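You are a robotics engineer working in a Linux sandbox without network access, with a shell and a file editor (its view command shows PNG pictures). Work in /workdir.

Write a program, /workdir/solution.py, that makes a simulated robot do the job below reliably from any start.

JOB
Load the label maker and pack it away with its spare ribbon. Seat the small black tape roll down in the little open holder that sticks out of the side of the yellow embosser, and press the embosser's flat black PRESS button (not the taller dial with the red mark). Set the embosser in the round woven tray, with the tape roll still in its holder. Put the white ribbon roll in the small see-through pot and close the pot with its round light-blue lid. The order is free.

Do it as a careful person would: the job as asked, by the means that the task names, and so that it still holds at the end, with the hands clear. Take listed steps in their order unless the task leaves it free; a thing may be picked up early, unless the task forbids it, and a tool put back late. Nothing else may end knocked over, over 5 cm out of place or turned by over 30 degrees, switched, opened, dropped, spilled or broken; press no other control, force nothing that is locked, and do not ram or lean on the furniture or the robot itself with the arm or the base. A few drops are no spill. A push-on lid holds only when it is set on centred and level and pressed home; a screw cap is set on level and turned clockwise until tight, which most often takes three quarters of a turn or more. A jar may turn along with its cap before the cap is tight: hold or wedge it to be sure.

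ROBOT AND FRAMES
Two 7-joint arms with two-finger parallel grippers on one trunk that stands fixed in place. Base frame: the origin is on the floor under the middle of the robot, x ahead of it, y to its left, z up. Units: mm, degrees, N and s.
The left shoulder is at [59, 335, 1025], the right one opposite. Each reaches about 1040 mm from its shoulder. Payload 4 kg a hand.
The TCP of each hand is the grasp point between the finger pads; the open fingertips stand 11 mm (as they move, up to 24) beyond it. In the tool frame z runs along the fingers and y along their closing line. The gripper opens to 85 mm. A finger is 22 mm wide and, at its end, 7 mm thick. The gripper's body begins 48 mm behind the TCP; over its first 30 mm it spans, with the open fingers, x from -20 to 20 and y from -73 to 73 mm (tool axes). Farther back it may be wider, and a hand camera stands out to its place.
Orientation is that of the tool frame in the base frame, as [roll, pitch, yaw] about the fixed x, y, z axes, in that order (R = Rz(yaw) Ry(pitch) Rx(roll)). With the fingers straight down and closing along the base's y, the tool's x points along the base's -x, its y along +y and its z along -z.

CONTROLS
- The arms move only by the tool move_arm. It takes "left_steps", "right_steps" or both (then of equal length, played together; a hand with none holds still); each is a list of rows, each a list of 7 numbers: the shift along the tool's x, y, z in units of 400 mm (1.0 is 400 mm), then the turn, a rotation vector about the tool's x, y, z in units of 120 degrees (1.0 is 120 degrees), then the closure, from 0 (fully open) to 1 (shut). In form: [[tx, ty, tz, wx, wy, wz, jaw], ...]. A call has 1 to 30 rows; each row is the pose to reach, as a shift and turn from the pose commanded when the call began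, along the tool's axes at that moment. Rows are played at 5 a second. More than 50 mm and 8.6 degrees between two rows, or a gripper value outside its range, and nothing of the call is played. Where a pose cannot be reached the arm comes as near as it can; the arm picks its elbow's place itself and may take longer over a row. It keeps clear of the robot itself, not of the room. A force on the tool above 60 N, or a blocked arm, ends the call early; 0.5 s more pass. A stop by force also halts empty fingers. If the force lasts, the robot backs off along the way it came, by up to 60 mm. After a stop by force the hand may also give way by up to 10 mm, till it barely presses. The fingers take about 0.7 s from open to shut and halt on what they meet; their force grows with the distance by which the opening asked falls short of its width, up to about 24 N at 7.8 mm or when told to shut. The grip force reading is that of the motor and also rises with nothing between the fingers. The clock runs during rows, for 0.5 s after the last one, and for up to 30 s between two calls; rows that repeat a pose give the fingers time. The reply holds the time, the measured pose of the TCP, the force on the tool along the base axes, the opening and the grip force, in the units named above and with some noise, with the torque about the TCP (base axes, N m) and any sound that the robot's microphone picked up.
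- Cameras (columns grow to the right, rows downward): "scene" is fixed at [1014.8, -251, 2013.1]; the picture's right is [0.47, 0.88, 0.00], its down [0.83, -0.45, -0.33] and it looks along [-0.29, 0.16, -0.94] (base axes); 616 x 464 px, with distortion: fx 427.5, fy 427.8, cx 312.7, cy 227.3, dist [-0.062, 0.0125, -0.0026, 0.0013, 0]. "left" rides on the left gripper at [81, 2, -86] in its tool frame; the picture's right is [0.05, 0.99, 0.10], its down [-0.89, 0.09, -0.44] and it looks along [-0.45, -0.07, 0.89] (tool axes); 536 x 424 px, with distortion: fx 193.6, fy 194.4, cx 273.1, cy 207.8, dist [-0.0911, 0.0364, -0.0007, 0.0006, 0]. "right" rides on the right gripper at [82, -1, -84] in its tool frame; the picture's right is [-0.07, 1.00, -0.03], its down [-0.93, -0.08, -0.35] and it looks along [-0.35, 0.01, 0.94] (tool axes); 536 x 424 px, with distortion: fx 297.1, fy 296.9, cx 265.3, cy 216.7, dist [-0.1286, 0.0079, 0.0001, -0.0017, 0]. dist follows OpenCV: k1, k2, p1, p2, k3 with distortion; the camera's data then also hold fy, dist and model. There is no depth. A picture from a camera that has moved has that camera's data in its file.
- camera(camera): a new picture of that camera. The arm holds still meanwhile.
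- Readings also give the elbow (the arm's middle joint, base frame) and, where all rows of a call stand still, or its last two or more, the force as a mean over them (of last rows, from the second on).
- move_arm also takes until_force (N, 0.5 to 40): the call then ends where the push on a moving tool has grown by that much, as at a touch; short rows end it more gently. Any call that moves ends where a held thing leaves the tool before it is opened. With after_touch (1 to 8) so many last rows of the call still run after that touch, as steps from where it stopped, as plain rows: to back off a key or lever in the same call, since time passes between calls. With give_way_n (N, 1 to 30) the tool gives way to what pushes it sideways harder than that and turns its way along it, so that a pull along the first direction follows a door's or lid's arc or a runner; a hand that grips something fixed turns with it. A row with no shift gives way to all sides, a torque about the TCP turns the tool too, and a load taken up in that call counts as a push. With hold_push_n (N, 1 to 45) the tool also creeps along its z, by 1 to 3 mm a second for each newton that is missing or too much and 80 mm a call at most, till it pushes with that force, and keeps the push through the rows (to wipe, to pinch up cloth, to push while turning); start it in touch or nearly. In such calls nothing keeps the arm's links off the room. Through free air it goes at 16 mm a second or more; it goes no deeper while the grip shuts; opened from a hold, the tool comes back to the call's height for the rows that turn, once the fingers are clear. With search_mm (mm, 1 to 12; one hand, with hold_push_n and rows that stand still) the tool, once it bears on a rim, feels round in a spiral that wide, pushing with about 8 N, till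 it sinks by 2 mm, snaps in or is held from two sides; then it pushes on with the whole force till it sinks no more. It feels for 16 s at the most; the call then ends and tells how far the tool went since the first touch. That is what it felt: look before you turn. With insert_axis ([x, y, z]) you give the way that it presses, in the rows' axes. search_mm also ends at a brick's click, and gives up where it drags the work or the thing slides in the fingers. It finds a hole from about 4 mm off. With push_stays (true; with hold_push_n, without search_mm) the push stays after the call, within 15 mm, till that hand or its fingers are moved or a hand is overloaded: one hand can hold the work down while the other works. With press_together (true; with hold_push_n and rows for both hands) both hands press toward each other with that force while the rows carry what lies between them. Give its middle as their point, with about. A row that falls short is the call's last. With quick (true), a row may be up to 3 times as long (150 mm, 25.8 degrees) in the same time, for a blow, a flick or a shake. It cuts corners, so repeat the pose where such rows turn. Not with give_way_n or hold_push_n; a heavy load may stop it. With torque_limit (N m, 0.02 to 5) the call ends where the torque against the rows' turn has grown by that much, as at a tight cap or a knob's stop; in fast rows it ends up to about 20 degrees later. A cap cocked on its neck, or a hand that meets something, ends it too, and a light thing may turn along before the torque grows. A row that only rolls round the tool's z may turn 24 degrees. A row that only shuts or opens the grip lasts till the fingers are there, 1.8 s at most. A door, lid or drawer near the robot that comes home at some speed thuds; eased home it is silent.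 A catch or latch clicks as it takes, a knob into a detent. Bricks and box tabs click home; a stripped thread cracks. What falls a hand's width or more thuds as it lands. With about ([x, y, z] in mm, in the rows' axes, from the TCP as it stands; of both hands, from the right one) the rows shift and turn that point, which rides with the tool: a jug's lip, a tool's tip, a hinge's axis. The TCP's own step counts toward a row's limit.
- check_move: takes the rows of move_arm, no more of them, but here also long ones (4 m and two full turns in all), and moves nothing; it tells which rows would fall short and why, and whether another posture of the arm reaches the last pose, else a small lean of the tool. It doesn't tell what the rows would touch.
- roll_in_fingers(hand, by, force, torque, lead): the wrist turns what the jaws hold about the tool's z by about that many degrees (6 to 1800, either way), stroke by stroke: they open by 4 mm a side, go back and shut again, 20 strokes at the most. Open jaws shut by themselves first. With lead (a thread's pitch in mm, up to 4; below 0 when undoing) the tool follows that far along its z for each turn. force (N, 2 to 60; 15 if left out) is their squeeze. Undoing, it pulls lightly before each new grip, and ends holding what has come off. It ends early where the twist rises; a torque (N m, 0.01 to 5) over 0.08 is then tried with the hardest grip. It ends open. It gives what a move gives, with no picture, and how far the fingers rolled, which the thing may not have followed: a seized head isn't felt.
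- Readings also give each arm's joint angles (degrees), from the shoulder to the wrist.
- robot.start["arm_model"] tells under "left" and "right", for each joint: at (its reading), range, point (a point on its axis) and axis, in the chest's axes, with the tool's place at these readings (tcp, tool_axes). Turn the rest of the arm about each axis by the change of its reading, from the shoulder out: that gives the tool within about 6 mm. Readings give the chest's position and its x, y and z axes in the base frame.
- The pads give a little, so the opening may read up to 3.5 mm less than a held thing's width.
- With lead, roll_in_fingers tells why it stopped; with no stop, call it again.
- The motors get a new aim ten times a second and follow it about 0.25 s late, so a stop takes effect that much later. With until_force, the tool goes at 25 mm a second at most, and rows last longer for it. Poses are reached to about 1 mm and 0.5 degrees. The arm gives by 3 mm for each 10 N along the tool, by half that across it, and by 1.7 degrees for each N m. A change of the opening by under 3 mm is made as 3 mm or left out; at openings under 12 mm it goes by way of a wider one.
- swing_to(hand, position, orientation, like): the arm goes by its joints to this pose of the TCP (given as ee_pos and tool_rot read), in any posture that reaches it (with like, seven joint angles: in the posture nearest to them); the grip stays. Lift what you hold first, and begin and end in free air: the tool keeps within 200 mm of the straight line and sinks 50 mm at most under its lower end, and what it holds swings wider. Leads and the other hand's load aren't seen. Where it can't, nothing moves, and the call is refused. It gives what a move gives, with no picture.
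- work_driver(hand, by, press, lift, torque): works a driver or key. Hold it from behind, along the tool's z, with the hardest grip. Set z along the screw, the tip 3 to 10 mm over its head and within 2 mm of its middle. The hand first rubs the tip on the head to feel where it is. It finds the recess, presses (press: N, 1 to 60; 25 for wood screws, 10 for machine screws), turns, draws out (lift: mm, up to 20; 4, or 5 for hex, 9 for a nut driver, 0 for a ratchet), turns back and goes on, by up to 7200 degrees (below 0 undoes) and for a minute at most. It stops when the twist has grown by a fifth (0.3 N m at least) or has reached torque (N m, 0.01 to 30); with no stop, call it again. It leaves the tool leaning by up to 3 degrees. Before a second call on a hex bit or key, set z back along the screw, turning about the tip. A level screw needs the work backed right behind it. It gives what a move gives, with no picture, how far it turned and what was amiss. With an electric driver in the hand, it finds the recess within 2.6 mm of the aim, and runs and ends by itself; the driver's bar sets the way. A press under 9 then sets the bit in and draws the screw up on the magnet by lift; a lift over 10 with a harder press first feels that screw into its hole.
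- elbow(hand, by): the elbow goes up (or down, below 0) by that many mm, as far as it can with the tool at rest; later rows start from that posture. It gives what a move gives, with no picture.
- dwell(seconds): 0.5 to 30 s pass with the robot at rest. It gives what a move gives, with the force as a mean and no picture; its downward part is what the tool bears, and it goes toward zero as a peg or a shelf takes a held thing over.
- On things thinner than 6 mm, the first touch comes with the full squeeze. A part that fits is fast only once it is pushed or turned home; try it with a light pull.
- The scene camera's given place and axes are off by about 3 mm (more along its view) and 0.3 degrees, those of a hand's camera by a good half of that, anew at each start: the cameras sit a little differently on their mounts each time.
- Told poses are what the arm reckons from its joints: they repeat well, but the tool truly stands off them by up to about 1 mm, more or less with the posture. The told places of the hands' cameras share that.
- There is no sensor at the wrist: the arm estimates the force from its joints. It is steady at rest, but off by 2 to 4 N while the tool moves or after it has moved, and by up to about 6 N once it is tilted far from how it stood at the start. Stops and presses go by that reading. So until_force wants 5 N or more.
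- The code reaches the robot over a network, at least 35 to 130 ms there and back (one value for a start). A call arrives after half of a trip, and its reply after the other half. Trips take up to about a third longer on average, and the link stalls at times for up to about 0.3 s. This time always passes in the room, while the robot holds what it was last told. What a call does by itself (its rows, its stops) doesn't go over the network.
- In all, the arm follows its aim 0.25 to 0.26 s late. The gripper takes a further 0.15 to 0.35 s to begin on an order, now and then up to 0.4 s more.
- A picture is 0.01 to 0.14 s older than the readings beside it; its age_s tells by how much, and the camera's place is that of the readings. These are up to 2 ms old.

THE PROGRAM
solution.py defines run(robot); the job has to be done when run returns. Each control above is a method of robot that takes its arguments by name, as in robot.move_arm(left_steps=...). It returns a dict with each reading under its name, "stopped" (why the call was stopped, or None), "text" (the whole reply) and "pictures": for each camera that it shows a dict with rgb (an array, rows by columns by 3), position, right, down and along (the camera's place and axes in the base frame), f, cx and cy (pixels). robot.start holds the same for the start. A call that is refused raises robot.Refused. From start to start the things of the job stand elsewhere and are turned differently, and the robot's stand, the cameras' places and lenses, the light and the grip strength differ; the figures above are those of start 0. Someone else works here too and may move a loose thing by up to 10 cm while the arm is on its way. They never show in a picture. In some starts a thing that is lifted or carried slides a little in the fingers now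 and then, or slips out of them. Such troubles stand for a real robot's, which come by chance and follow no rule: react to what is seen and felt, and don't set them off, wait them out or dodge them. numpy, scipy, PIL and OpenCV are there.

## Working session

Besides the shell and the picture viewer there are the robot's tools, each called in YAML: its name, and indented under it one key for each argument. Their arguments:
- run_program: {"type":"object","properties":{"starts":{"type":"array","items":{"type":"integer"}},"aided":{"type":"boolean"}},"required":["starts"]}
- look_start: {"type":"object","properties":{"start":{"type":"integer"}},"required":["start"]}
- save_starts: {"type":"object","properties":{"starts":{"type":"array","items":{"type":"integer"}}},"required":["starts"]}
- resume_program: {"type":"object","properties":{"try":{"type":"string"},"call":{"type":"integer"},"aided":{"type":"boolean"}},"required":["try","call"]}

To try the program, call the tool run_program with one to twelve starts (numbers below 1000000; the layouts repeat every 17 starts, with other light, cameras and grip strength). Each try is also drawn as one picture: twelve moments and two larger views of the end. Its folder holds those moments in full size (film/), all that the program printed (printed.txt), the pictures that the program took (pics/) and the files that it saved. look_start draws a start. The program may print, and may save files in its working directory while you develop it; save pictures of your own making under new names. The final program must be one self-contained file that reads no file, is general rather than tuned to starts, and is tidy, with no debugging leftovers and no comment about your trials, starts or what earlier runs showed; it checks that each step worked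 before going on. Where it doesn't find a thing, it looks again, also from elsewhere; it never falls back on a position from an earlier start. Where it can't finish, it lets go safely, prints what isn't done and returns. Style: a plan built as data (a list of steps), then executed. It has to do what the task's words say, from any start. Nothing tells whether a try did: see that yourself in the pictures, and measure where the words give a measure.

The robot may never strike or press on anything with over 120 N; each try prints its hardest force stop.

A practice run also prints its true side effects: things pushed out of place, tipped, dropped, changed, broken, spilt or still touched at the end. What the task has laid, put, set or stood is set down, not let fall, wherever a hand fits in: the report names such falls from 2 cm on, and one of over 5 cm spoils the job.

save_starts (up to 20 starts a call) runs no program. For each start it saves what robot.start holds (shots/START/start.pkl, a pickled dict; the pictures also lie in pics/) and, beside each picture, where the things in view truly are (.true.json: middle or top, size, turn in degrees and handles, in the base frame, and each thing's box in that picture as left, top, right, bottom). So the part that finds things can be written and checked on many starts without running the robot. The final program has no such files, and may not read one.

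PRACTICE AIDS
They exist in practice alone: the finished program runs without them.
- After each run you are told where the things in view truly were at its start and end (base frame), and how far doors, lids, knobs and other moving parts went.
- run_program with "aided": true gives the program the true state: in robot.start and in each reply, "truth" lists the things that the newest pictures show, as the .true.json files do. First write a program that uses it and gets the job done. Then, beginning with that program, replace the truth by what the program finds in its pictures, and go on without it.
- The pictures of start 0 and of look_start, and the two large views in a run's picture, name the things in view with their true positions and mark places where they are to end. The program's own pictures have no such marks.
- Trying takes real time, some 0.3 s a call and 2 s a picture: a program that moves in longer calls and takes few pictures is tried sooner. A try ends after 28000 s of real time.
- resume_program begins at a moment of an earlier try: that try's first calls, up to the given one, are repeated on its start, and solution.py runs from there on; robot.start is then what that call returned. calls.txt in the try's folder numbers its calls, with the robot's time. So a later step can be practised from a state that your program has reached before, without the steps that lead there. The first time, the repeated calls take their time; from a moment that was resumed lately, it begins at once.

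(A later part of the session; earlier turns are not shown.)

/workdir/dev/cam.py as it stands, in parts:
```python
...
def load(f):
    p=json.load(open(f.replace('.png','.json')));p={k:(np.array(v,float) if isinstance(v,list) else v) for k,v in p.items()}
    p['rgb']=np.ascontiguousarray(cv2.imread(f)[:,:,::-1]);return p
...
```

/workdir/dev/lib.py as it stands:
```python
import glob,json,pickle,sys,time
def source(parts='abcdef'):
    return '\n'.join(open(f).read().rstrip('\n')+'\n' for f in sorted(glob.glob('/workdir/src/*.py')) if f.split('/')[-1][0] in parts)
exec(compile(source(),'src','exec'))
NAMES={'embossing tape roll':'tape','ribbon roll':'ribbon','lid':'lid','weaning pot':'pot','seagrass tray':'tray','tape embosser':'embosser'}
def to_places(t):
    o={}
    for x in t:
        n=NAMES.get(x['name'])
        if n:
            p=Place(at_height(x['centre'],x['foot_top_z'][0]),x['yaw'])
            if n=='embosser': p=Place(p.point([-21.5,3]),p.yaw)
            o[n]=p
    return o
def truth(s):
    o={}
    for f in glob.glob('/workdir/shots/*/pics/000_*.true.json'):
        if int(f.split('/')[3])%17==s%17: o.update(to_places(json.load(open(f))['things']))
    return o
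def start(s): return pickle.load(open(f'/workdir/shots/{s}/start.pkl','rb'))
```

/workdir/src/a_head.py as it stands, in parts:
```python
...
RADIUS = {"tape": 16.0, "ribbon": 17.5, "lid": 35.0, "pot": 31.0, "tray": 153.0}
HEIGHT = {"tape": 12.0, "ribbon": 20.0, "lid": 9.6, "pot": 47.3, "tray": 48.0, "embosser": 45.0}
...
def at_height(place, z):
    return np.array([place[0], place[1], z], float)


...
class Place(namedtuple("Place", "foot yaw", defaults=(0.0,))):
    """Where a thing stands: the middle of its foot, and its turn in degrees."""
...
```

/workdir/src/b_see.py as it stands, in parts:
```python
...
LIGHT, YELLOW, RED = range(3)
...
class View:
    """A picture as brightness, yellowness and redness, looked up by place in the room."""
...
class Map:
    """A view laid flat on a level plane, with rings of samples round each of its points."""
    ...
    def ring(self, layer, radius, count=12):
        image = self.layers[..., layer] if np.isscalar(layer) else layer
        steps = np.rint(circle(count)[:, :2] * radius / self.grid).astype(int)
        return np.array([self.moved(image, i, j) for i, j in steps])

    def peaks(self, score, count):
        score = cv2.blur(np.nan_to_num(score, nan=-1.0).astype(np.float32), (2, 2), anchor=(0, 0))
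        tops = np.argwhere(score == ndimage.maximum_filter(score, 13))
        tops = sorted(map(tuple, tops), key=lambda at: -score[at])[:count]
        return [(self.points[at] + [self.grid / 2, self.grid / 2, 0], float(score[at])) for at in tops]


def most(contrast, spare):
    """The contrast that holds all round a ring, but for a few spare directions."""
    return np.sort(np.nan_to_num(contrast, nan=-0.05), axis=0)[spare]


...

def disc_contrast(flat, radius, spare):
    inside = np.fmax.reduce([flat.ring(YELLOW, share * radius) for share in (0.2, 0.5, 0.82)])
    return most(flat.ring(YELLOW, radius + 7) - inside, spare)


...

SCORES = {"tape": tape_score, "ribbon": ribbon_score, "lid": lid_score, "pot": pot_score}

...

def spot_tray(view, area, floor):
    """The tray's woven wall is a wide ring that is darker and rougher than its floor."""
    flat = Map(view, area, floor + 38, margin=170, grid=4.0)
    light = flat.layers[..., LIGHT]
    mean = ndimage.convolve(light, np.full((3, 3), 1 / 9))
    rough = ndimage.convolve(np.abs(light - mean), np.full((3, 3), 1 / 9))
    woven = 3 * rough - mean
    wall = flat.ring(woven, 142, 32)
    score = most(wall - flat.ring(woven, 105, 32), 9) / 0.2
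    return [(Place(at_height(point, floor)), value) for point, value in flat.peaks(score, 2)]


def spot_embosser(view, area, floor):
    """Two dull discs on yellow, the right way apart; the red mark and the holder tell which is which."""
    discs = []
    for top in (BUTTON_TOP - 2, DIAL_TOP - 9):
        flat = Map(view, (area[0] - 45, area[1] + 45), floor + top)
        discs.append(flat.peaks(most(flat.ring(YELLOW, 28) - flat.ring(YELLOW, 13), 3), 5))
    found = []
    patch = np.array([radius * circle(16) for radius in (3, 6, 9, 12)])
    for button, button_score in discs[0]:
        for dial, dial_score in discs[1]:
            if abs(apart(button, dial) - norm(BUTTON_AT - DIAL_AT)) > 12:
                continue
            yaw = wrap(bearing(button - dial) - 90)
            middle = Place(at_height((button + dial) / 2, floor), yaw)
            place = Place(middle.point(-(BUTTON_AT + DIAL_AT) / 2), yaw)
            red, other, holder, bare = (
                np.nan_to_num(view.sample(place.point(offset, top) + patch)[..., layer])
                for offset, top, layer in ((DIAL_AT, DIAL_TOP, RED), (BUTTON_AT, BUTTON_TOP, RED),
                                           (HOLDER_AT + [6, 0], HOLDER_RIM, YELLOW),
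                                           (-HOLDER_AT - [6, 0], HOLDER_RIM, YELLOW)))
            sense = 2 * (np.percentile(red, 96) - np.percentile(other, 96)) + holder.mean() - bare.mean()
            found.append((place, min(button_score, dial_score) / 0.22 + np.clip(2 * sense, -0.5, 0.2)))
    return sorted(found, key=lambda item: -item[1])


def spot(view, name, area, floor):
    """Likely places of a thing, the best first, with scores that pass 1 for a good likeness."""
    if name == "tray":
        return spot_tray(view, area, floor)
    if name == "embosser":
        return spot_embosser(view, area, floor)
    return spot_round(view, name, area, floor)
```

```bash
cd /workdir && cat dev/x1.py dev/x2.py dev/x3.py dev/t4.py dev/t3.py dev/grid.py dev/cam.py dev/t5.py
```

```text
def run(robot):
    rig=Rig(robot);T=to_places(robot.start['truth'])
    for h in HANDS: rig.swing_home(h)
    tru(rig,T,'embosser')
    goal,holds,lift,sc=plan_carry(rig.reach,T);src=T['embosser']
    def poses(place,off=0,up=0):
        Z=turn_z(place.yaw)
        return {h:(place.foot+Z@(p+off*n)+up*UP,Z@A) for h,(p,A,n) in holds.items()}
    for h in HANDS: rig.jaws[h]=0
    hi={h:(p,rig.reach[h].eased(p,A)) for h,(p,A) in poses(src,20,75).items()}
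    rig.move_all(hi);show(rig,'hi')
    for h in HANDS: tru(rig,T,'embosser',h)
    rig.move_all(poses(src,STAND_OFF,40));show(rig,'mid')
    rig.move_all(poses(src,STAND_OFF,0),step=5,until_force=8);show(rig,'low')
    for off in (2,0,-2,-4,-6,-8):
        rig.move_all(poses(src,off,0),step=2,hold=2);show(rig,f'off {off}')
        n=turn_z(src.yaw)@holds['left'][2]
        f=(rig.force('left')-rig.force('right'))@n/2
        if f>16: break
    tru(rig,T,'embosser')
    rig.move_all(poses(src,off,lift),step=8,hold=2);show(rig,'lift');tru(rig,T,'embosser')
    N=int(max(apart(src.foot,goal.foot)/14,abs(goal.yaw-src.yaw)/2.5))+1
    way=[poses(Place(src.foot+(goal.foot-src.foot)*s*[1,1,0],src.yaw+(goal.yaw-src.yaw)*s),off,lift) for s in np.arange(1,N+1)/N]
    for k in range(0,N,8):
        rig.play({h:[w[h] for w in way[k:k+8]] for h in HANDS});show(rig,'way')
    tru(rig,T,'embosser')
    for h in HANDS: tru(rig,T,None,h)
    rig.move_all(poses(goal,off,10),step=8);show(rig,'near')
    rig.move_all(poses(goal,off,-2),step=3,hold=2);show(rig,'down')
    rig.move_all(poses(goal,STAND_OFF,-2),step=3);show(rig,'rel')
    rig.move_all(poses(goal,STAND_OFF,lift),step=15);show(rig,'up');tru(rig,T,'embosser');print(goal,T['embosser'])
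    rig.move_all({h:(PARK[h],NEUTRAL) for h in HANDS});show(rig,'park')
def grip_offset(name,axes,low,back=None):
    lean=np.arccos(-axes[2,2])
    if back is None: back=np.clip(2/np.tan(max(lean,.01)),4,11)
    fwd=unit(axes[:,0]*[1,1,0])
    return low*UP-back*fwd+11*axes[:,0]-tip_length(2*RADIUS[name]-1)*axes[:,2]
def run(robot):
    rig=Rig(robot);T=to_places(robot.start['truth'])
    for h in HANDS: rig.swing_home(h)
    tru(rig,T,'embosser');z0=T['tray'].foot[2];h='left';R=rig.reach[h]
    def travel(p,A):
        a=rig.aim[h][0];top=at_height(a,max(a[2],z0+135));rig.move(h,top,R.eased(top,rig.aim[h][1]))
        top=at_height(p,z0+135);rig.move(h,top,R.eased(top,A));rig.move(h,p,R.eased(p,A))
    def pick(n,A,low,back=None):
        rig.jaws[h]=min(85,2*RADIUS[n]+14)
        off=grip_offset(n,A,low,back)
        for i in range(2):
            travel(T[n].foot+off+45*UP,A) if i==0 else rig.move(h,T[n].foot+off+45*UP,A)
            tru(rig,T,n,h)
        rig.move(h,T[n].foot+off,A,step=5,until_force=7,hold=1);show(rig,'at '+n,[h])
        rig.set_jaws(h,0);show(rig,'shut',[h]);tru(rig,T,n,h)
        rig.shift(h,40*UP,step=12);show(rig,'lifted',[h]);tru(rig,T,n,h)
        return (rig.pose(h)[0]-T[n].foot)@A
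    e=T['embosser']
    A=leaning(R.azimuth(T['tape'].foot),8);o=pick('tape',A,4)
    A=leaning(e.yaw+180,8);p=e.point(HOLDER_AT,0)+A@o
    travel(p+60*UP,A);tru(rig,T,'tape',h)
    rig.move(h,p+24*UP,step=8);rig.move(h,p+13*UP,step=2,until_force=5,hold=2);show(rig,'seat',[h]);tru(rig,T,'tape',h);print(RAW['embosser'])
    rig.set_jaws(h,40);tru(rig,T,'tape',h);rig.shift(h,50*UP,step=15);tru(rig,T,'tape',h)
    rig.jaws[h]=0;A=leaning(R.azimuth(e.foot),8);p=e.point(BUTTON_AT,BUTTON_TOP)+A@[8,0,-24]
    travel(p+12*UP,A);show(rig,'pre',[h])
    for d in (0,-2,-4,-6,-8,-10,-13):
        rig.move(h,p+d*UP,step=3,hold=2);show(rig,f'press {d}',[h]);print([x.get('now') for x in rig.reply['truth'] if 'button' in x['name']])
    rig.move(h,p+20*UP);show(rig,'rel',[h])
    A=leaning(R.azimuth(T['ribbon'].foot),12);o=pick('ribbon',A,10,10)
    A=leaning(R.azimuth(T['pot'].foot),12)
    travel(T['pot'].foot+A@o+65*UP,A);tru(rig,T,'pot',h);p=T['pot'].foot+A@o;rig.move(h,p+58*UP)
    rig.move(h,p+2*UP,step=2.5,until_force=5);show(rig,'in pot',[h]);print(rig.aim[h][0]-p);tru(rig,T,'ribbon',h);print(RAW['pot'])
    rig.shift(h,3*UP);rig.set_jaws(h,38);show(rig,'open',[h]);rig.shift(h,50*UP,step=8);show(rig,'up',[h]);tru(rig,T,'ribbon',h);print(RAW['pot'])
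    A=leaning(R.azimuth(T['lid'].foot),8);o=pick('lid',A,2)
    A=leaning(R.azimuth(T['pot'].foot),8)
    travel(T['pot'].foot+A@o+65*UP,A);tru(rig,T,'pot',h);p=T['pot'].foot+A@o;rig.move(h,p+56*UP)
    rig.move(h,p+30*UP,step=2,until_force=5);show(rig,'on pot',[h]);print(rig.aim[h][0]-p);tru(rig,T,'lid',h)
    for i in range(6):
        rig.shift(h,-2*UP,hold=2);show(rig,'push',[h]);print(rig.pose(h)[0]-p);to_places(rig.reply['truth']);print(RAW['lid'])
    rig.shift(h,12*UP);rig.set_jaws(h,80);rig.shift(h,40*UP);tru(rig,T,'lid',h)
    rig.shift(h,-40*UP);rig.set_jaws(h,0);rig.shift(h,8*UP);tru(rig,T,'lid',h);print(RAW['pot']);rig.shift(h,-8*UP);rig.set_jaws(h,80);rig.shift(h,40*UP);tru(rig,T,'lid',h)
    travel(PARK[h],NEUTRAL)
def grip_offset(name,axes,low,back=None):
    lean=np.arccos(-axes[2,2])
    if back is None: back=np.clip(2/np.tan(max(lean,.01)),4,11)
    fwd=unit(axes[:,0]*[1,1,0])
    return low*UP-back*fwd+11*axes[:,0]-tip_length(2*RADIUS[name]-1)*axes[:,2]
def run(robot):
    rig=Rig(robot);T=to_places(robot.start['truth'])
    tru(rig,T,'embosser');z0=T['tray'].foot[2];h='left';R=rig.reach[h]
    def travel(p,A):
        a=rig.aim[h][0];top=at_height(a,max(a[2],z0+135));rig.move(h,top,R.eased(top,rig.aim[h][1]))
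        top=at_height(p,z0+135);rig.move(h,top,R.eased(top,A));rig.move(h,p,R.eased(p,A))
    def pick(n,A,low,back=None):
        rig.jaws[h]=min(85,2*RADIUS[n]+14)
        off=grip_offset(n,A,low,back)
        for i in range(2):
            travel(T[n].foot+off+45*UP,A) if i==0 else rig.move(h,T[n].foot+off+45*UP,A)
            tru(rig,T,n,h)
        rig.move(h,T[n].foot+off,A,step=5,until_force=7,hold=1);show(rig,'at '+n,[h])
        rig.set_jaws(h,0);show(rig,'shut',[h]);tru(rig,T,n,h)
        rig.shift(h,40*UP,step=12);show(rig,'lifted',[h]);tru(rig,T,n,h)
        return (rig.pose(h)[0]-T[n].foot)@A

    rig.jaws[h]=0;A=leaning(R.azimuth(T['lid'].foot),3);p=np.array([707,249,951.5])+A@[0,0,-24]
    travel(p+12*UP,A);show(rig,'pre',[h])
    for d in (0,-5,-10,-14,-18,-22,-26,-30,-34,-38):
        rig.move(h,p+d*UP,step=3,hold=2);show(rig,f'press {d}',[h]);print(rig.pose(h)[0]-p);to_places(rig.reply['truth']);print(RAW['lid'])
    rig.move(h,p+20*UP);show(rig,'rel',[h]);rig.set_jaws(h,84);tru(rig,T,'lid',h)
    rig.move(h,T['lid'].foot+grip_offset('lid',A,1),step=5);rig.set_jaws(h,0);rig.shift(h,8*UP);tru(rig,T,'lid',h);print(RAW.get('pot'));show(rig,'lift',[h]);tru(rig,T,'pot')
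from lib import *
import os
names=sys.argv[1:] or ['tray','embosser','lid','pot','tape','ribbon']
S=sorted(int(x) for x in os.listdir('/workdir/shots'));TT={k:truth(k) for k in range(17)}
for n in names:
    rows=[];t=time.time()
    for s in S:
        v=View(start(s)['pictures']['scene']);T=TT[s%17]
        c=spot(v,n,WORK_AREA,T[n].foot[2])
        if n=='pot': c=[x for x in c if apart(x[0].foot,T['lid'].foot)>40]
        if n in SCORES: c=[x for x in c if not (np.abs(T['embosser'].local(x[0].foot)[:2])<BODY_HALF).all()]
        ok=lambda x: apart(x[0].foot,T[n].foot)<25 and (n!='embosser' or abs(wrap(x[0].yaw-T[n].yaw))<20)
        g=[x for x in c if ok(x)];b=[x for x in c if not ok(x)]
        rows.append((s,g[0][1] if g else -9,b[0][1] if b else -9,apart(g[0][0].foot,T[n].foot) if g else 99,*(b[0][0].foot[:2] if b else (0,0))))
    r=np.array(rows);np.set_printoptions(suppress=True,precision=2,linewidth=150)
    print(n,'time',round((time.time()-t)/len(S),2),'true',np.percentile(r[:,1],[0,5,50,100]),'false',np.percentile(r[:,2],[50,95,100]),'err',np.percentile(r[:,3],[50,100]))
    print(r[np.argsort(r[:,1]-r[:,2])[:3]])
from lib import *
for s in range(17):
  st=start(s);T=truth(s);R={h:Reach(st,h) for h in HANDS}
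  for it in range(3):
    t=time.time()
    goal,holds,lift,sc=plan_carry(R,T);e=T['embosser']
    o=f"{s} {time.time()-t:.1f}s sc {sc:.0f} yaw {e.yaw:.0f}->{goal.yaw:.0f} @{bearing(goal.point([6,3])-T['tray'].foot):.0f} seat {seat_axes(R['right'],goal)[1]:.0f}"
    for h,(p,A,n) in holds.items():
        o+=f" | n{bearing(n):.0f} lean {np.degrees(np.arccos(-A[2,2])):.0f} out {np.degrees(np.arcsin(-A[:,2]@n)):.0f} {'A' if abs(A[:,0]@n)>.01 else 'B'} h {(p+24*A[:,2])[2]:.0f}"
        for pl in (e,goal):
            Z=turn_z(pl.yaw);P=pl.foot+Z@p
            o+=f" m {R[h].margin(P,Z@A):.0f}/{R[h].margin(P+lift*UP,Z@A):.0f} c {clearance(P+8*Z@n+hand_points(0)@(Z@A).T,{k:v for k,v in T.items() if k!='embosser'}):.0f}"
    print(o);T['embosser']=goal
    if seat_axes(R['right'],goal)[1]<40: break
import sys,cv2,numpy as np,os
def grid(ims,cols,out):
    h=max(i.shape[0] for i in ims);w=max(i.shape[1] for i in ims)
    rows=(len(ims)+cols-1)//cols
    G=np.zeros((rows*h,cols*w,3),np.uint8)
    for k,i in enumerate(ims): G[k//cols*h:k//cols*h+i.shape[0],k%cols*w:k%cols*w+i.shape[1]]=i
    cv2.imwrite(out,G)
if __name__=='__main__':
    cols=int(sys.argv[1]);sc=float(sys.argv[2]);ims=[]
    for f in sys.argv[3:]:
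        i=cv2.resize(cv2.imread(f),None,fx=sc,fy=sc,interpolation=cv2.INTER_CUBIC if sc>1 else cv2.INTER_AREA)
        cv2.putText(i,os.path.basename(f)[:-4],(3,15),0,.5,(0,255,0),1);ims.append(i)
    grid(ims,cols,'/workdir/dev/g.png')
import numpy as np,cv2,json
def load(f):
    p=json.load(open(f.replace('.png','.json')));p={k:(np.array(v,float) if isinstance(v,list) else v) for k,v in p.items()}
    p['rgb']=np.ascontiguousarray(cv2.imread(f)[:,:,::-1]);return p
def proj(p,X):
    X=np.asarray(X,float);d=X-p['position'];z=d@p['along'];x=d@p['right']/z;y=d@p['down']/z
    k1,k2,p1,p2,k3=p['dist'];r=x*x+y*y;g=1+k1*r+k2*r*r+k3*r**3
    return np.stack([p['cx']+p['f']*(x*g+2*p1*x*y+p2*(r+2*x*x)),p['cy']+p['fy']*(y*g+p1*(r+2*y*y)+2*p2*x*y)],-1)
def ortho(p,c,yaw,z,half,res):
    a=np.arange(-half,half+1e-6,res);u,v=np.meshgrid(a,-a);t=np.radians(yaw)
    X=np.stack([c[0]+u*np.cos(t)-v*np.sin(t),c[1]+u*np.sin(t)+v*np.cos(t),u*0+z],-1);q=proj(p,X).astype(np.float32)
    return cv2.remap(p['rgb'],q[...,0],q[...,1],cv2.INTER_CUBIC)[:,:,::-1].copy()
from lib import *
from grid import grid
ims=[]
for s in map(int,sys.argv[1:]):
    v=View(start(s)['pictures']['scene']);f=Map(v,WORK_AREA,930)
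    L=np.nan_to_num(f.layers)
    v.layers=v.picture['rgb'].astype(np.float32);ims.append(np.nan_to_num(Map(v,WORK_AREA,930).layers)[:,:,::-1].astype(np.uint8))
    for a in ((L[...,0]-3.6)*128,L[...,1]*400+60): ims.append(np.repeat(np.clip(a,0,255).astype(np.uint8)[...,None],3,2))
grid(ims,3,'/workdir/dev/g.png')
```

```bash
cd /workdir && ls runs/*/pics | head -150; ls shots/0 shots/0/pics; cd dev && python grid.py 3 1 ../shots/{1,39,13,51,8,12}/pics/000_scene.png
```

```text
runs/002_start0/pics:
000_left.json
000_left.png
000_right.json
000_right.png
000_scene.json
000_scene.png
002_right.json
002_right.png
004_right.json
004_right.png
006_right.json
006_right.png
009_right.json
009_right.png
011_right.json
011_right.png
012_scene.json
012_scene.png
015_right.json
015_right.png
020_right.json
020_right.png
026_left.json
026_left.png
028_left.json
028_left.png
033_left.json
033_left.png
036_left.json
036_left.png

runs/003_start0/pics:
000_left.json
000_left.png
000_right.json
000_right.png
000_scene.json
000_scene.png
005_right.json
005_right.png
007_right.json
007_right.png
009_right.json
009_right.png
011_right.json
011_right.png
014_right.json
014_right.png
016_right.json
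016_right.png
017_scene.json
017_scene.png
020_right.json
020_right.png
023_right.json
023_right.png
026_right.json
026_right.png
028_right.json
028_right.png
033_left.json
033_left.png
035_left.json
035_left.png
037_left.json
037_left.png
040_left.json
040_left.png
043_left.json
043_left.png
045_left.json
045_left.png

runs/004_start14/pics:
000_left.json
000_left.png
000_right.json
000_right.png
000_scene.json
000_scene.png
005_scene.json
005_scene.png
007_left.json
007_left.png
009_left.json
009_left.png
011_left.json
011_left.png
015_left.json
015_left.png
017_left.json
017_left.png
020_left.json
020_left.png
027_left.json
027_left.png
034_left.json
034_left.png
042_left.json
042_left.png
049_left.json
049_left.png
057_left.json
057_left.png
064_left.json
064_left.png
069_right.json
069_right.png
071_right.json
071_right.png
078_right.json
078_right.png
085_right.json
085_right.png
092_right.json
092_right.png
099_right.json
099_right.png

runs/005_start0/pics:
000_left.json
000_left.png
000_right.json
000_right.png
000_scene.json
000_scene.png
005_scene.json
005_scene.png
007_left.json
007_left.png
009_right.json
009_right.png
020_scene.json
020_scene.png
022_scene.json
022_scene.png
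028_scene.json
028_scene.png
029_left.json
029_left.png
030_right.json
030_right.png
036_scene.json
036_scene.png

runs/005_start5/pics:
000_left.json
000_left.png
000_right.json
shots/0:
pics
start.pkl

shots/0/pics:
000_left.json
000_left.png
000_left.true.json
000_right.json
000_right.png
000_right.true.json
000_scene.json
000_scene.png
000_scene.true.json
```

View /workdir/dev/g.png

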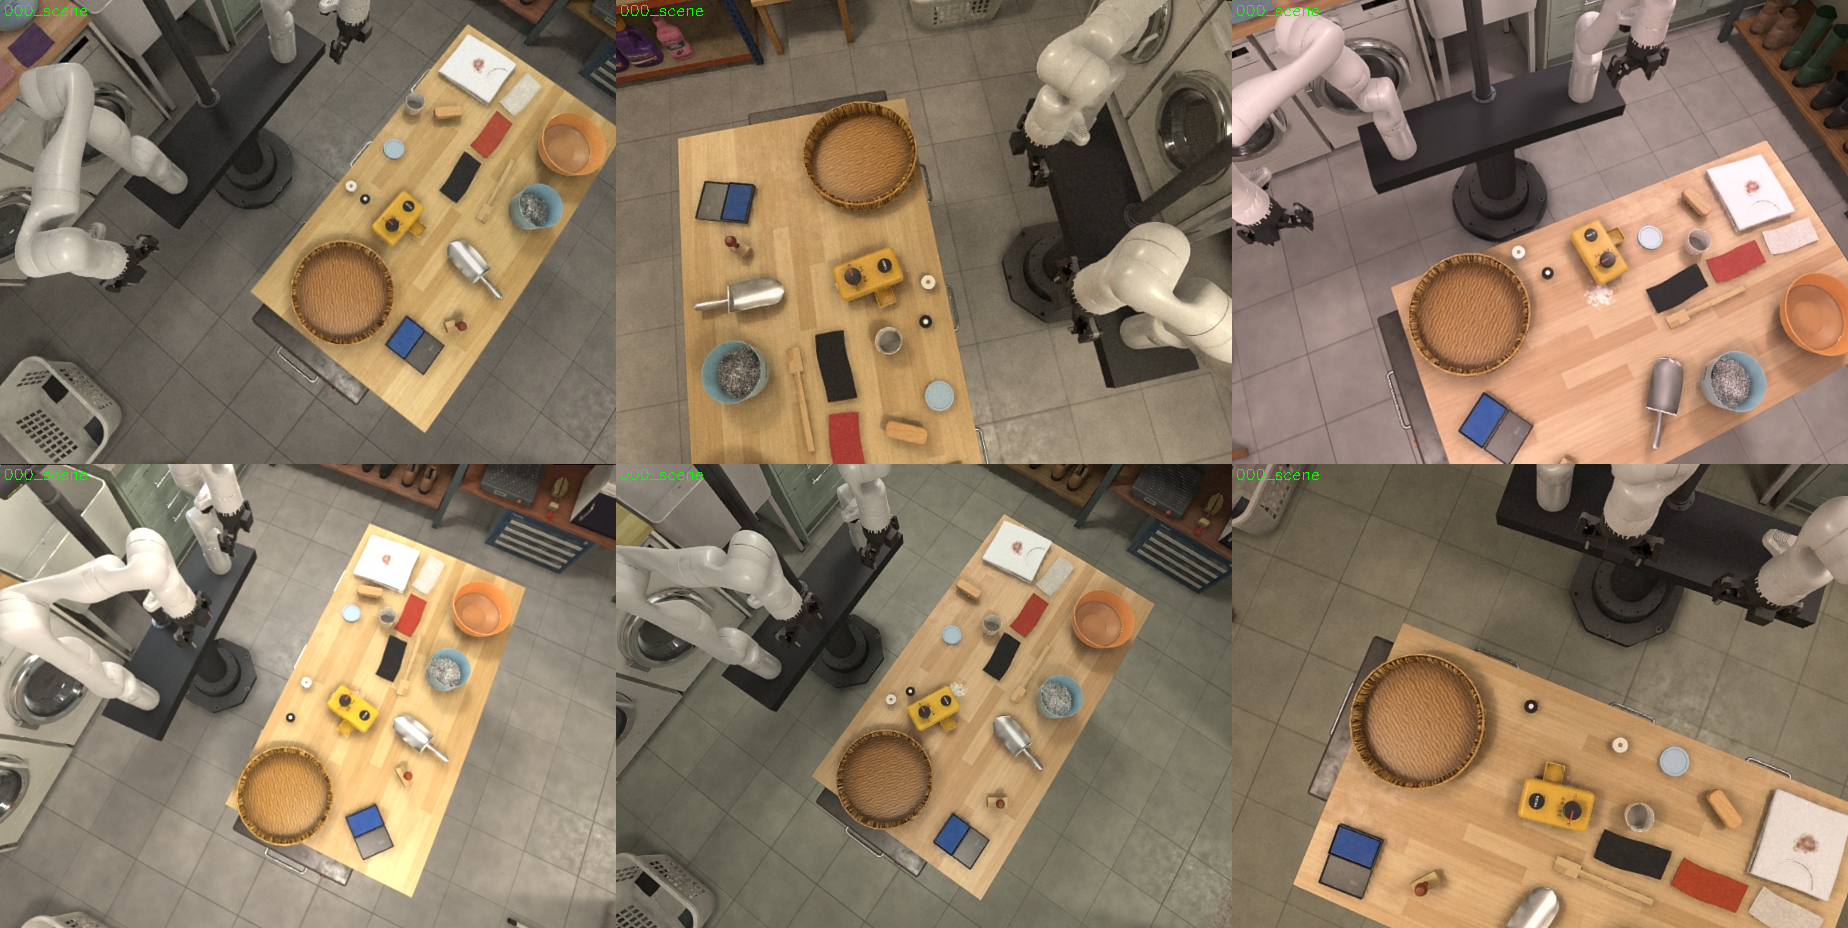

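```bash
cd /workdir/dev && ls ../runs/006_start14/pics/*.png | wc -l && python grid.py 4 0.9 $(ls ../runs/006_start14/pics/*left.png | sed -n '2,17p')
```

```text
28
```

View /workdir/dev/g.png

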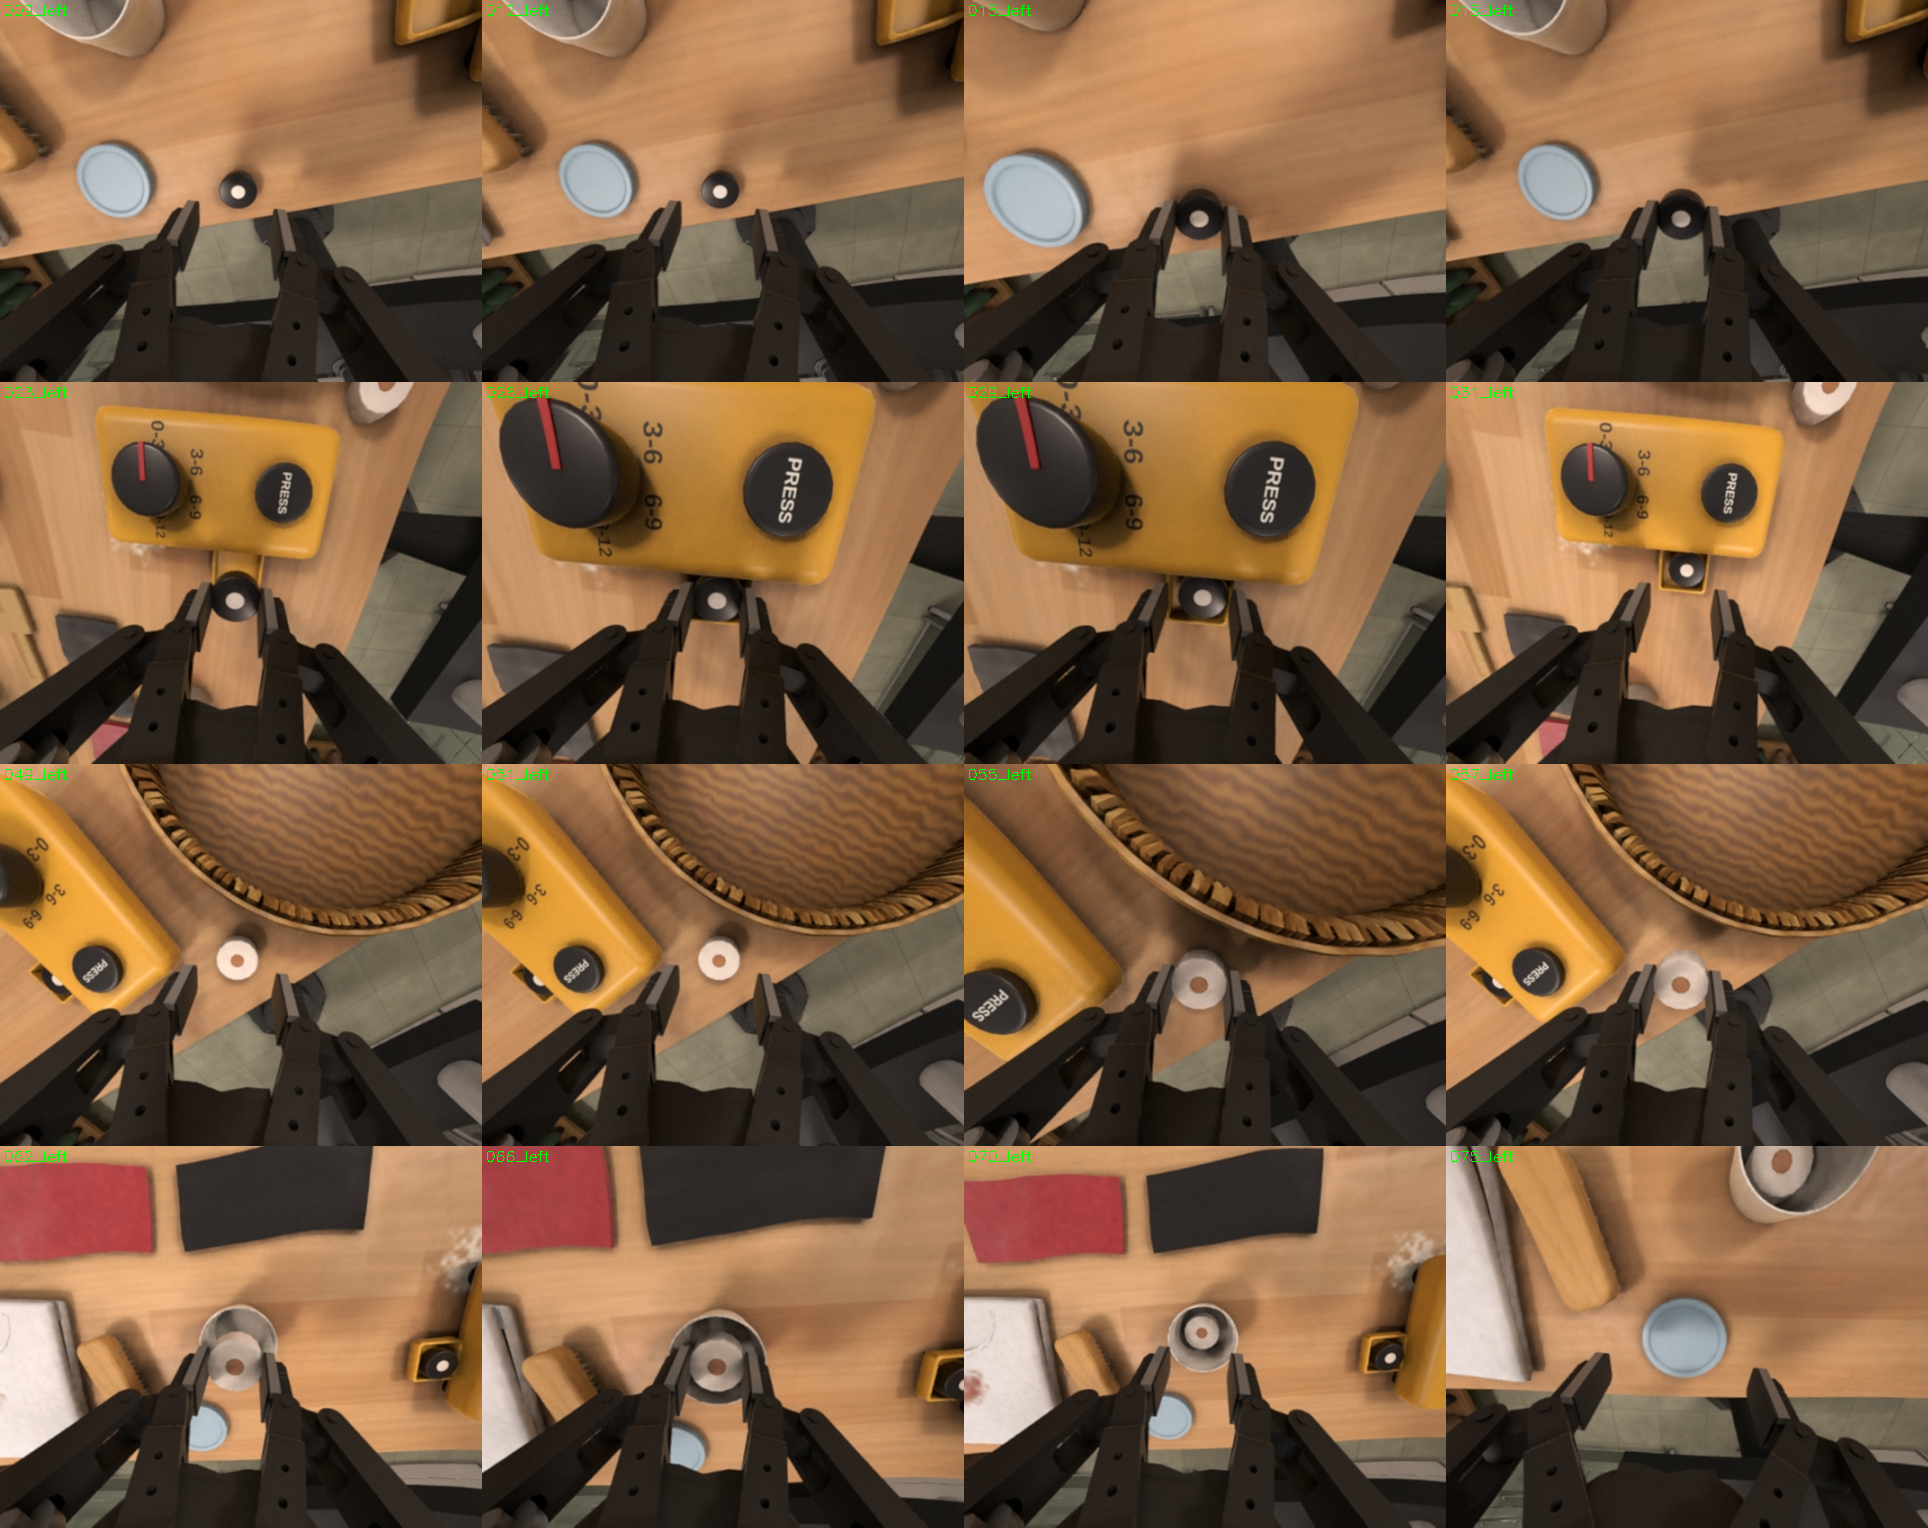

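```bash
cd /workdir && python - <<'E'
import re
s=open('src/b_see.py').read()
a=s.index('def disc_contrast');b=s.index('SCORES =')
s=s[:a]+'''def disc_yellow(flat, radius):
    return np.fmax.reduce([flat.ring(YELLOW, share * radius) for share in (0.2, 0.5, 0.82)])


def lid_score(flat):
    light = np.concatenate([flat.ring(LIGHT, 8), flat.ring(LIGHT, 24)])
    uneven = most(light, 21) + most(-light, 21)
    pale = most(light, 12) - most(flat.ring(LIGHT, 48), 9)
    blue = most(flat.ring(YELLOW, 42) - disc_yellow(flat, RADIUS["lid"]), 3)
    return 2 * np.tanh(blue / 0.2) - 2 * np.maximum(uneven - 0.1, 0) + 4 * np.minimum(pale + 0.15, 0)


def pot_score(flat):
    inside, around, rim = disc_yellow(flat, RADIUS["pot"]), flat.ring(YELLOW, 38), flat.ring(LIGHT, 28)
    edge = np.fmax((around - inside) / 0.05, (rim - flat.ring(LIGHT, 38)) / 0.15)
    shape = np.min([most(edge, 2), most(around - inside, 5) / 0.07, most(most(around, 7) - inside, 1) / 0.05], axis=0)
    pale = most(rim, 6) - most(flat.ring(LIGHT, 44), 9)
    return 2 * np.tanh(shape / 1.5) + 4 * np.minimum(pale + 0.3, 0)


'''+s[b:]
a=s.index('def spot_tray');b=s.index('def spot_embosser')
s=s[:a]+'''def spot_tray(view, area, floor):
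    """The tray's woven wall is a wide ring, darker than its floor and yellower than what lies round it."""
    flat = Map(view, area, floor + HEIGHT["tray"] - 6, margin=175, grid=4.0)
    light = ndimage.convolve(flat.layers[..., LIGHT], np.full((3, 3), 1 / 9))
    dark = flat.ring(light, 105, 32) - flat.ring(light, 140, 32)
    yellow = flat.ring(YELLOW, 144, 32) - flat.ring(YELLOW, 166, 32)
    wall = np.clip(np.minimum(dark / 0.15, yellow / 0.07), -0.5, 1.5)
    score = np.nansum(wall, axis=0) / np.maximum(np.isfinite(wall).sum(axis=0), 20)
    return [(Place(at_height(point, floor)), value) for point, value in flat.peaks(score, 2)]


'''+s[b:]
open('src/b_see.py','w').write(s)
E
cd dev && python t4.py tray lid pot; python - <<'E'
import json,glob
v={}
for f in glob.glob('/workdir/shots/*/pics/000_scene.true.json'):
    for x in json.load(open(f))['things']: v.setdefault(x['name'],set()).add((tuple(x.get('size',())),x.get('tilt')))
for k,x in v.items(): print(k,list(x)[:4])
E
```

```text
tray time 0.04 true [-9.    1.    1.23  1.45] false [0.27 0.37 1.28] err [ 6.71 99.  ]
[[  39.     -9.      1.28   99.    734.   -238.  ]
 [  13.      0.88    0.18    8.94  910.   -490.  ]
 [  54.      0.94    0.24    2.24  994.   -342.  ]]
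lid time 0.17 true [1.26 1.31 1.57 1.84] false [0.45 1.12 1.63] err [ 6.08 16.76]
[[  76.      1.26    1.48    6.32  973.   -419.  ]
 [  40.      1.84    1.63    6.08  985.   -253.  ]
 [  57.      1.61    1.4     8.06  985.   -263.  ]]
pot time 0.16 true [0.83 1.25 1.62 1.91] false [0.94 1.39 1.69] err [ 6.   14.14]
[[ 52.     0.83   1.09   4.   993.    17.  ]
 [ 61.     1.51   1.55   6.4  975.    51.  ]
 [ 27.     1.67   1.61  12.53 963.    59.  ]]
embossing tape roll [((32.0, 32.0, 12.0), 0)]
tape embosser tape bay [((36.0, 36.0), None)]
tape embosser press button [((), None)]
tape embosser [((133.0, 160.0, 45.0), 0)]
seagrass tray [((306.0, 306.0, 48.0), 0)]
ribbon roll [((35.0, 35.0, 20.0), 0)]
weaning pot [((62.0, 62.0, 47.0), 0)]
tape embosser size wheel [((), None)]
lid [((70.0, 70.0, 10.0), 0)]
stain brush [((95.0, 36.0, 34.0), 0)]
stained shirt [((190.0, 200.0, 25.0), 0)]
```

```bash
cd /workdir/dev && python - <<'E'
from lib import *
T=truth(39);v=View(start(39)['pictures']['scene'])
for n in T: print(n,T[n].foot,spot(v,n,WORK_AREA,T[n].foot[2])[0])
print(json.load(open('/workdir/shots/39/pics/000_scene.true.json'))['things'])
for s in (5,22,39,56,73):
    print(s,{k:np.round(p.foot) for k,p in to_places(json.load(open(f'/workdir/shots/{s}/pics/000_scene.true.json'))['things']).items()})
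E
python t3.py
```

```text
tape [643. 202. 906.] (Place(foot=array([717.,  53., 906.]), yaw=0.0), 3.0815558433532715)
embosser [757.77901256  63.30568878 906.        ] (Place(foot=array([756.9592054 ,  70.40188829, 906.        ]), yaw=np.float64(101.59217541029102)), np.float32(1.3618397))
tray [ 731. -263.  906.] (Place(foot=array([ 734., -238.,  906.]), yaw=0.0), 1.2776939868927002)
ribbon [619. 110. 906.] (Place(foot=array([619., 117., 906.]), yaw=0.0), 2.9559803009033203)
pot [737. 233. 906.] (Place(foot=array([645., 381., 906.]), yaw=0.0), 1.949182391166687)
lid [644. 377. 906.] (Place(foot=array([643., 383., 906.]), yaw=0.0), 1.6582746505737305)
[{'name': 'embossing tape roll', 'centre': [643.0, 202.0, 912.0], 'size': [32.0, 32.0, 12.0], 'yaw': 101.0, 'tilt': 0, 'foot_top_z': [906.0, 918.0], 'box': [303, 315, 316, 329]}, {'name': 'tape embosser tape bay', 'top': [729.0, 125.0, 915.0], 'size': [36.0, 36.0], 'yaw': 100.0}, {'name': 'tape embosser press button', 'centre': [717.0, 55.0, 954.0], 'handles': [[717.0, 55.0, 958.0]], 'moves': 'slides', 'axis': [0.0, 0.0, -1.0], 'now': -0.0, 'shut_open': [0.0, 3.0], 'box': [261, 258, 276, 273]}, {'name': 'tape embosser', 'centre': [757.0, 84.0, 928.0], 'size': [133.0, 160.0, 45.0], 'yaw': 100.0, 'tilt': 0, 'foot_top_z': [906.0, 951.0], 'box': [217, 247, 288, 308]}, {'name': 'seagrass tray', 'centre': [731.0, -263.0, 930.0], 'size': [306.0, 306.0, 48.0], 'yaw': -120.0, 'tilt': 0, 'foot_top_z': [906.0, 954.0], 'box': [186, 101, 302, 210]}, {'name': 'ribbon roll', 'centre': [619.0, 110.0, 916.0], 'size': [35.0, 35.0, 20.0], 'yaw': 141.0, 'tilt': 0, 'foot_top_z': [906.0, 926.0], 'box': [305, 275, 319, 291]}, {'name': 'weaning pot', 'centre': [737.0, 233.0, 929.0], 'size': [62.0, 62.0, 47.0], 'yaw': -17.0, 'tilt': 0, 'foot_top_z':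 [906.0, 953.0], 'box': [259, 327, 286, 354]}, {'name': 'lid', 'centre': [644.0, 377.0, 911.0], 'size': [70.0, 70.0, 10.0], 'yaw': -127.0, 'tilt': 0, 'foot_top_z': [906.0, 915.0], 'box': [309, 380, 338, 411]}]
5 {'tape': array([643., 202., 906.]), 'embosser': array([758.,  62., 906.]), 'tray': array([ 731., -263.,  906.]), 'ribbon': array([619., 110., 906.]), 'pot': array([737., 233., 906.]), 'lid': array([644., 377., 906.])}
22 {'tape': array([643., 202., 906.]), 'embosser': array([758.,  62., 906.]), 'tray': array([ 731., -263.,  906.]), 'ribbon': array([619., 110., 906.]), 'pot': array([737., 233., 906.]), 'lid': array([644., 377., 906.])}
39 {'tape': array([643., 202., 906.]), 'embosser': array([758.,  62., 906.]), 'tray': array([ 731., -263.,  906.]), 'ribbon': array([619., 110., 906.]), 'pot': array([737., 233., 906.]), 'lid': array([644., 377., 906.])}
56 {'tape': array([643., 202., 906.]), 'embosser': array([758.,  62., 906.]), 'tray': array([ 731., -263.,  906.]), 'ribbon': array([619., 110., 906.]), 'pot': array([737., 233., 906.]), 'lid': array([644., 377., 906.])}
73 {'tape': array([643., 202., 906.]), 'embosser': array([758.,  63., 906.]), 'tray': array([ 731., -263.,  906.]), 'ribbon': array([619., 110., 906.]), 'pot': array([737., 233., 906.]), 'lid': array([644., 377., 906.])}
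0 0.7s sc -32 yaw -105->-115 @140 seat 6 | n180 lean 55 out 24 B h 24 m 24/32 c 100 m 13/2 c 1 | n-0 lean 30 out 23 B h 31 m 74/52 c 63 m 70/87 c 27
1 0.7s sc -89 yaw -5->15 @180 seat 153 | n90 lean 35 out 22 B h 24 m 61/77 c 87 m 27/9 c 1 | n-90 lean 30 out 23 A h 22 m 61/65 c 6 m 20/8 c 3
1 0.7s sc -79 yaw 15->15 @180 seat 153 | n90 lean 30 out 23 B h 23 m 6/3 c 4 m 6/3 c 4 | n-90 lean 30 out 23 B h 23 m 29/26 c 4 m 29/26 c 4
1 0.6s sc -79 yaw 15->15 @180 seat 153 | n90 lean 30 out 23 B h 23 m 6/3 c 4 m 6/3 c 4 | n-90 lean 30 out 23 B h 23 m 29/26 c 4 m 29/26 c 4
2 0.7s sc -17 yaw -97->-97 @180 seat 6 | n180 lean 40 out 24 B h 23 m 41/56 c 6 m 28/11 c 11 | n-0 lean 25 out 25 B h 28 m 47/26 c 24 m 66/46 c 24
3 0.7s sc -25 yaw -82->-102 @180 seat 19 | n180 lean 35 out 22 B h 24 m 50/67 c 65 m 42/24 c 14 | n-0 lean 40 out 24 B h 33 m 45/28 c 15 m 26/41 c 17
4 0.6s sc -22 yaw -89->-99 @180 seat 6 | n180 lean 40 out 24 B h 23 m 37/53 c 12 m 45/28 c 11 | n-0 lean 30 out 23 B h 31 m 58/38 c 6 m 76/93 c 22
5 0.6s sc -15 yaw 100->100 @140 seat 6 | n0 lean 35 out 22 B h 32 m 36/54 c 30 m 45/25 c 15 | n-180 lean 35 out 22 B h 24 m 64/65 c 29 m 84/99 c 18
6 0.6s sc -25 yaw 88->108 @180 seat 6 | n0 lean 35 out 34 B h 30 m 48/29 c 91 m 50/30 c 15 | n-180 lean 25 out 21 B h 23 m 79/56 c 2 m 57/35 c 21
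7 0.6s sc -46 yaw 100->100 @140 seat 6 | n0 lean 35 out 22 B h 32 m 44/62 c 75 m 56/37 c 15 | n-180 lean 30 out 23 B h 23 m 35/16 c -2 m 98/77 c 21
8 1.0s sc -57 yaw -28->-88 @180 seat 6 | n180 lean 45 out 38 B h 22 m 64/75 c 19 m -1/3 c 1 | n-0 lean 65 out 27 B h 35 m 9/1 c 1 m 25/35 c 1
9 0.6s sc -18 yaw -103->-103 @180 seat 6 | n180 lean 45 out 27 B h 23 m 46/59 c 43 m 22/8 c 5 | n-0 lean 25 out 25 B h 28 m 45/24 c 15 m 73/51 c 23
10 0.6s sc -28 yaw -88->-118 @-135 seat 10 | n180 lean 55 out 24 B h 24 m 17/14 c 27 m 37/25 c 4 | n-0 lean 35 out 22 B h 32 m 52/33 c 94 m 29/47 c 12
11 0.7s sc -41 yaw -95->-105 @180 seat 20 | n180 lean 50 out 23 B h 24 m 5/17 c 12 m 24/11 c 5 | n-0 lean 30 out 23 B h 31 m 62/42 c 8 m 80/96 c 21
12 0.7s sc -57 yaw -174->-174 @-135 seat 6 | n-90 lean 50 out 36 A h 21 m 20/33 c 10 m 12/-0 c -2 | n90 lean 35 out 22 B h 24 m 55/36 c 31 m 52/33 c 1
13 0.6s sc -14 yaw 97->127 @180 seat 6 | n0 lean 35 out 35 B h 28 m 92/77 c 37 m 54/35 c 12 | n-180 lean 35 out 22 B h 24 m 37/53 c 36 m 49/31 c 17
14 0.7s sc -21 yaw 94->94 @140 seat 6 | n0 lean 35 out 22 B h 32 m 29/47 c 100 m 60/42 c 15 | n-180 lean 20 out 20 B h 24 m 44/23 c 6 m 55/33 c 31
15 0.7s sc -29 yaw -86->-106 @180 seat 17 | n180 lean 45 out 27 B h 23 m 26/39 c 42 m 30/14 c 5 | n-0 lean 35 out 22 B h 32 m 55/35 c 26 m 45/61 c 19
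16 0.7s sc -21 yaw -85->-95 @180 seat 6 | n180 lean 40 out 24 B h 23 m 51/66 c 87 m 48/40 c 10 | n-0 lean 45 out 21 B h 33 m 38/43 c 88 m 30/40 c 19
```

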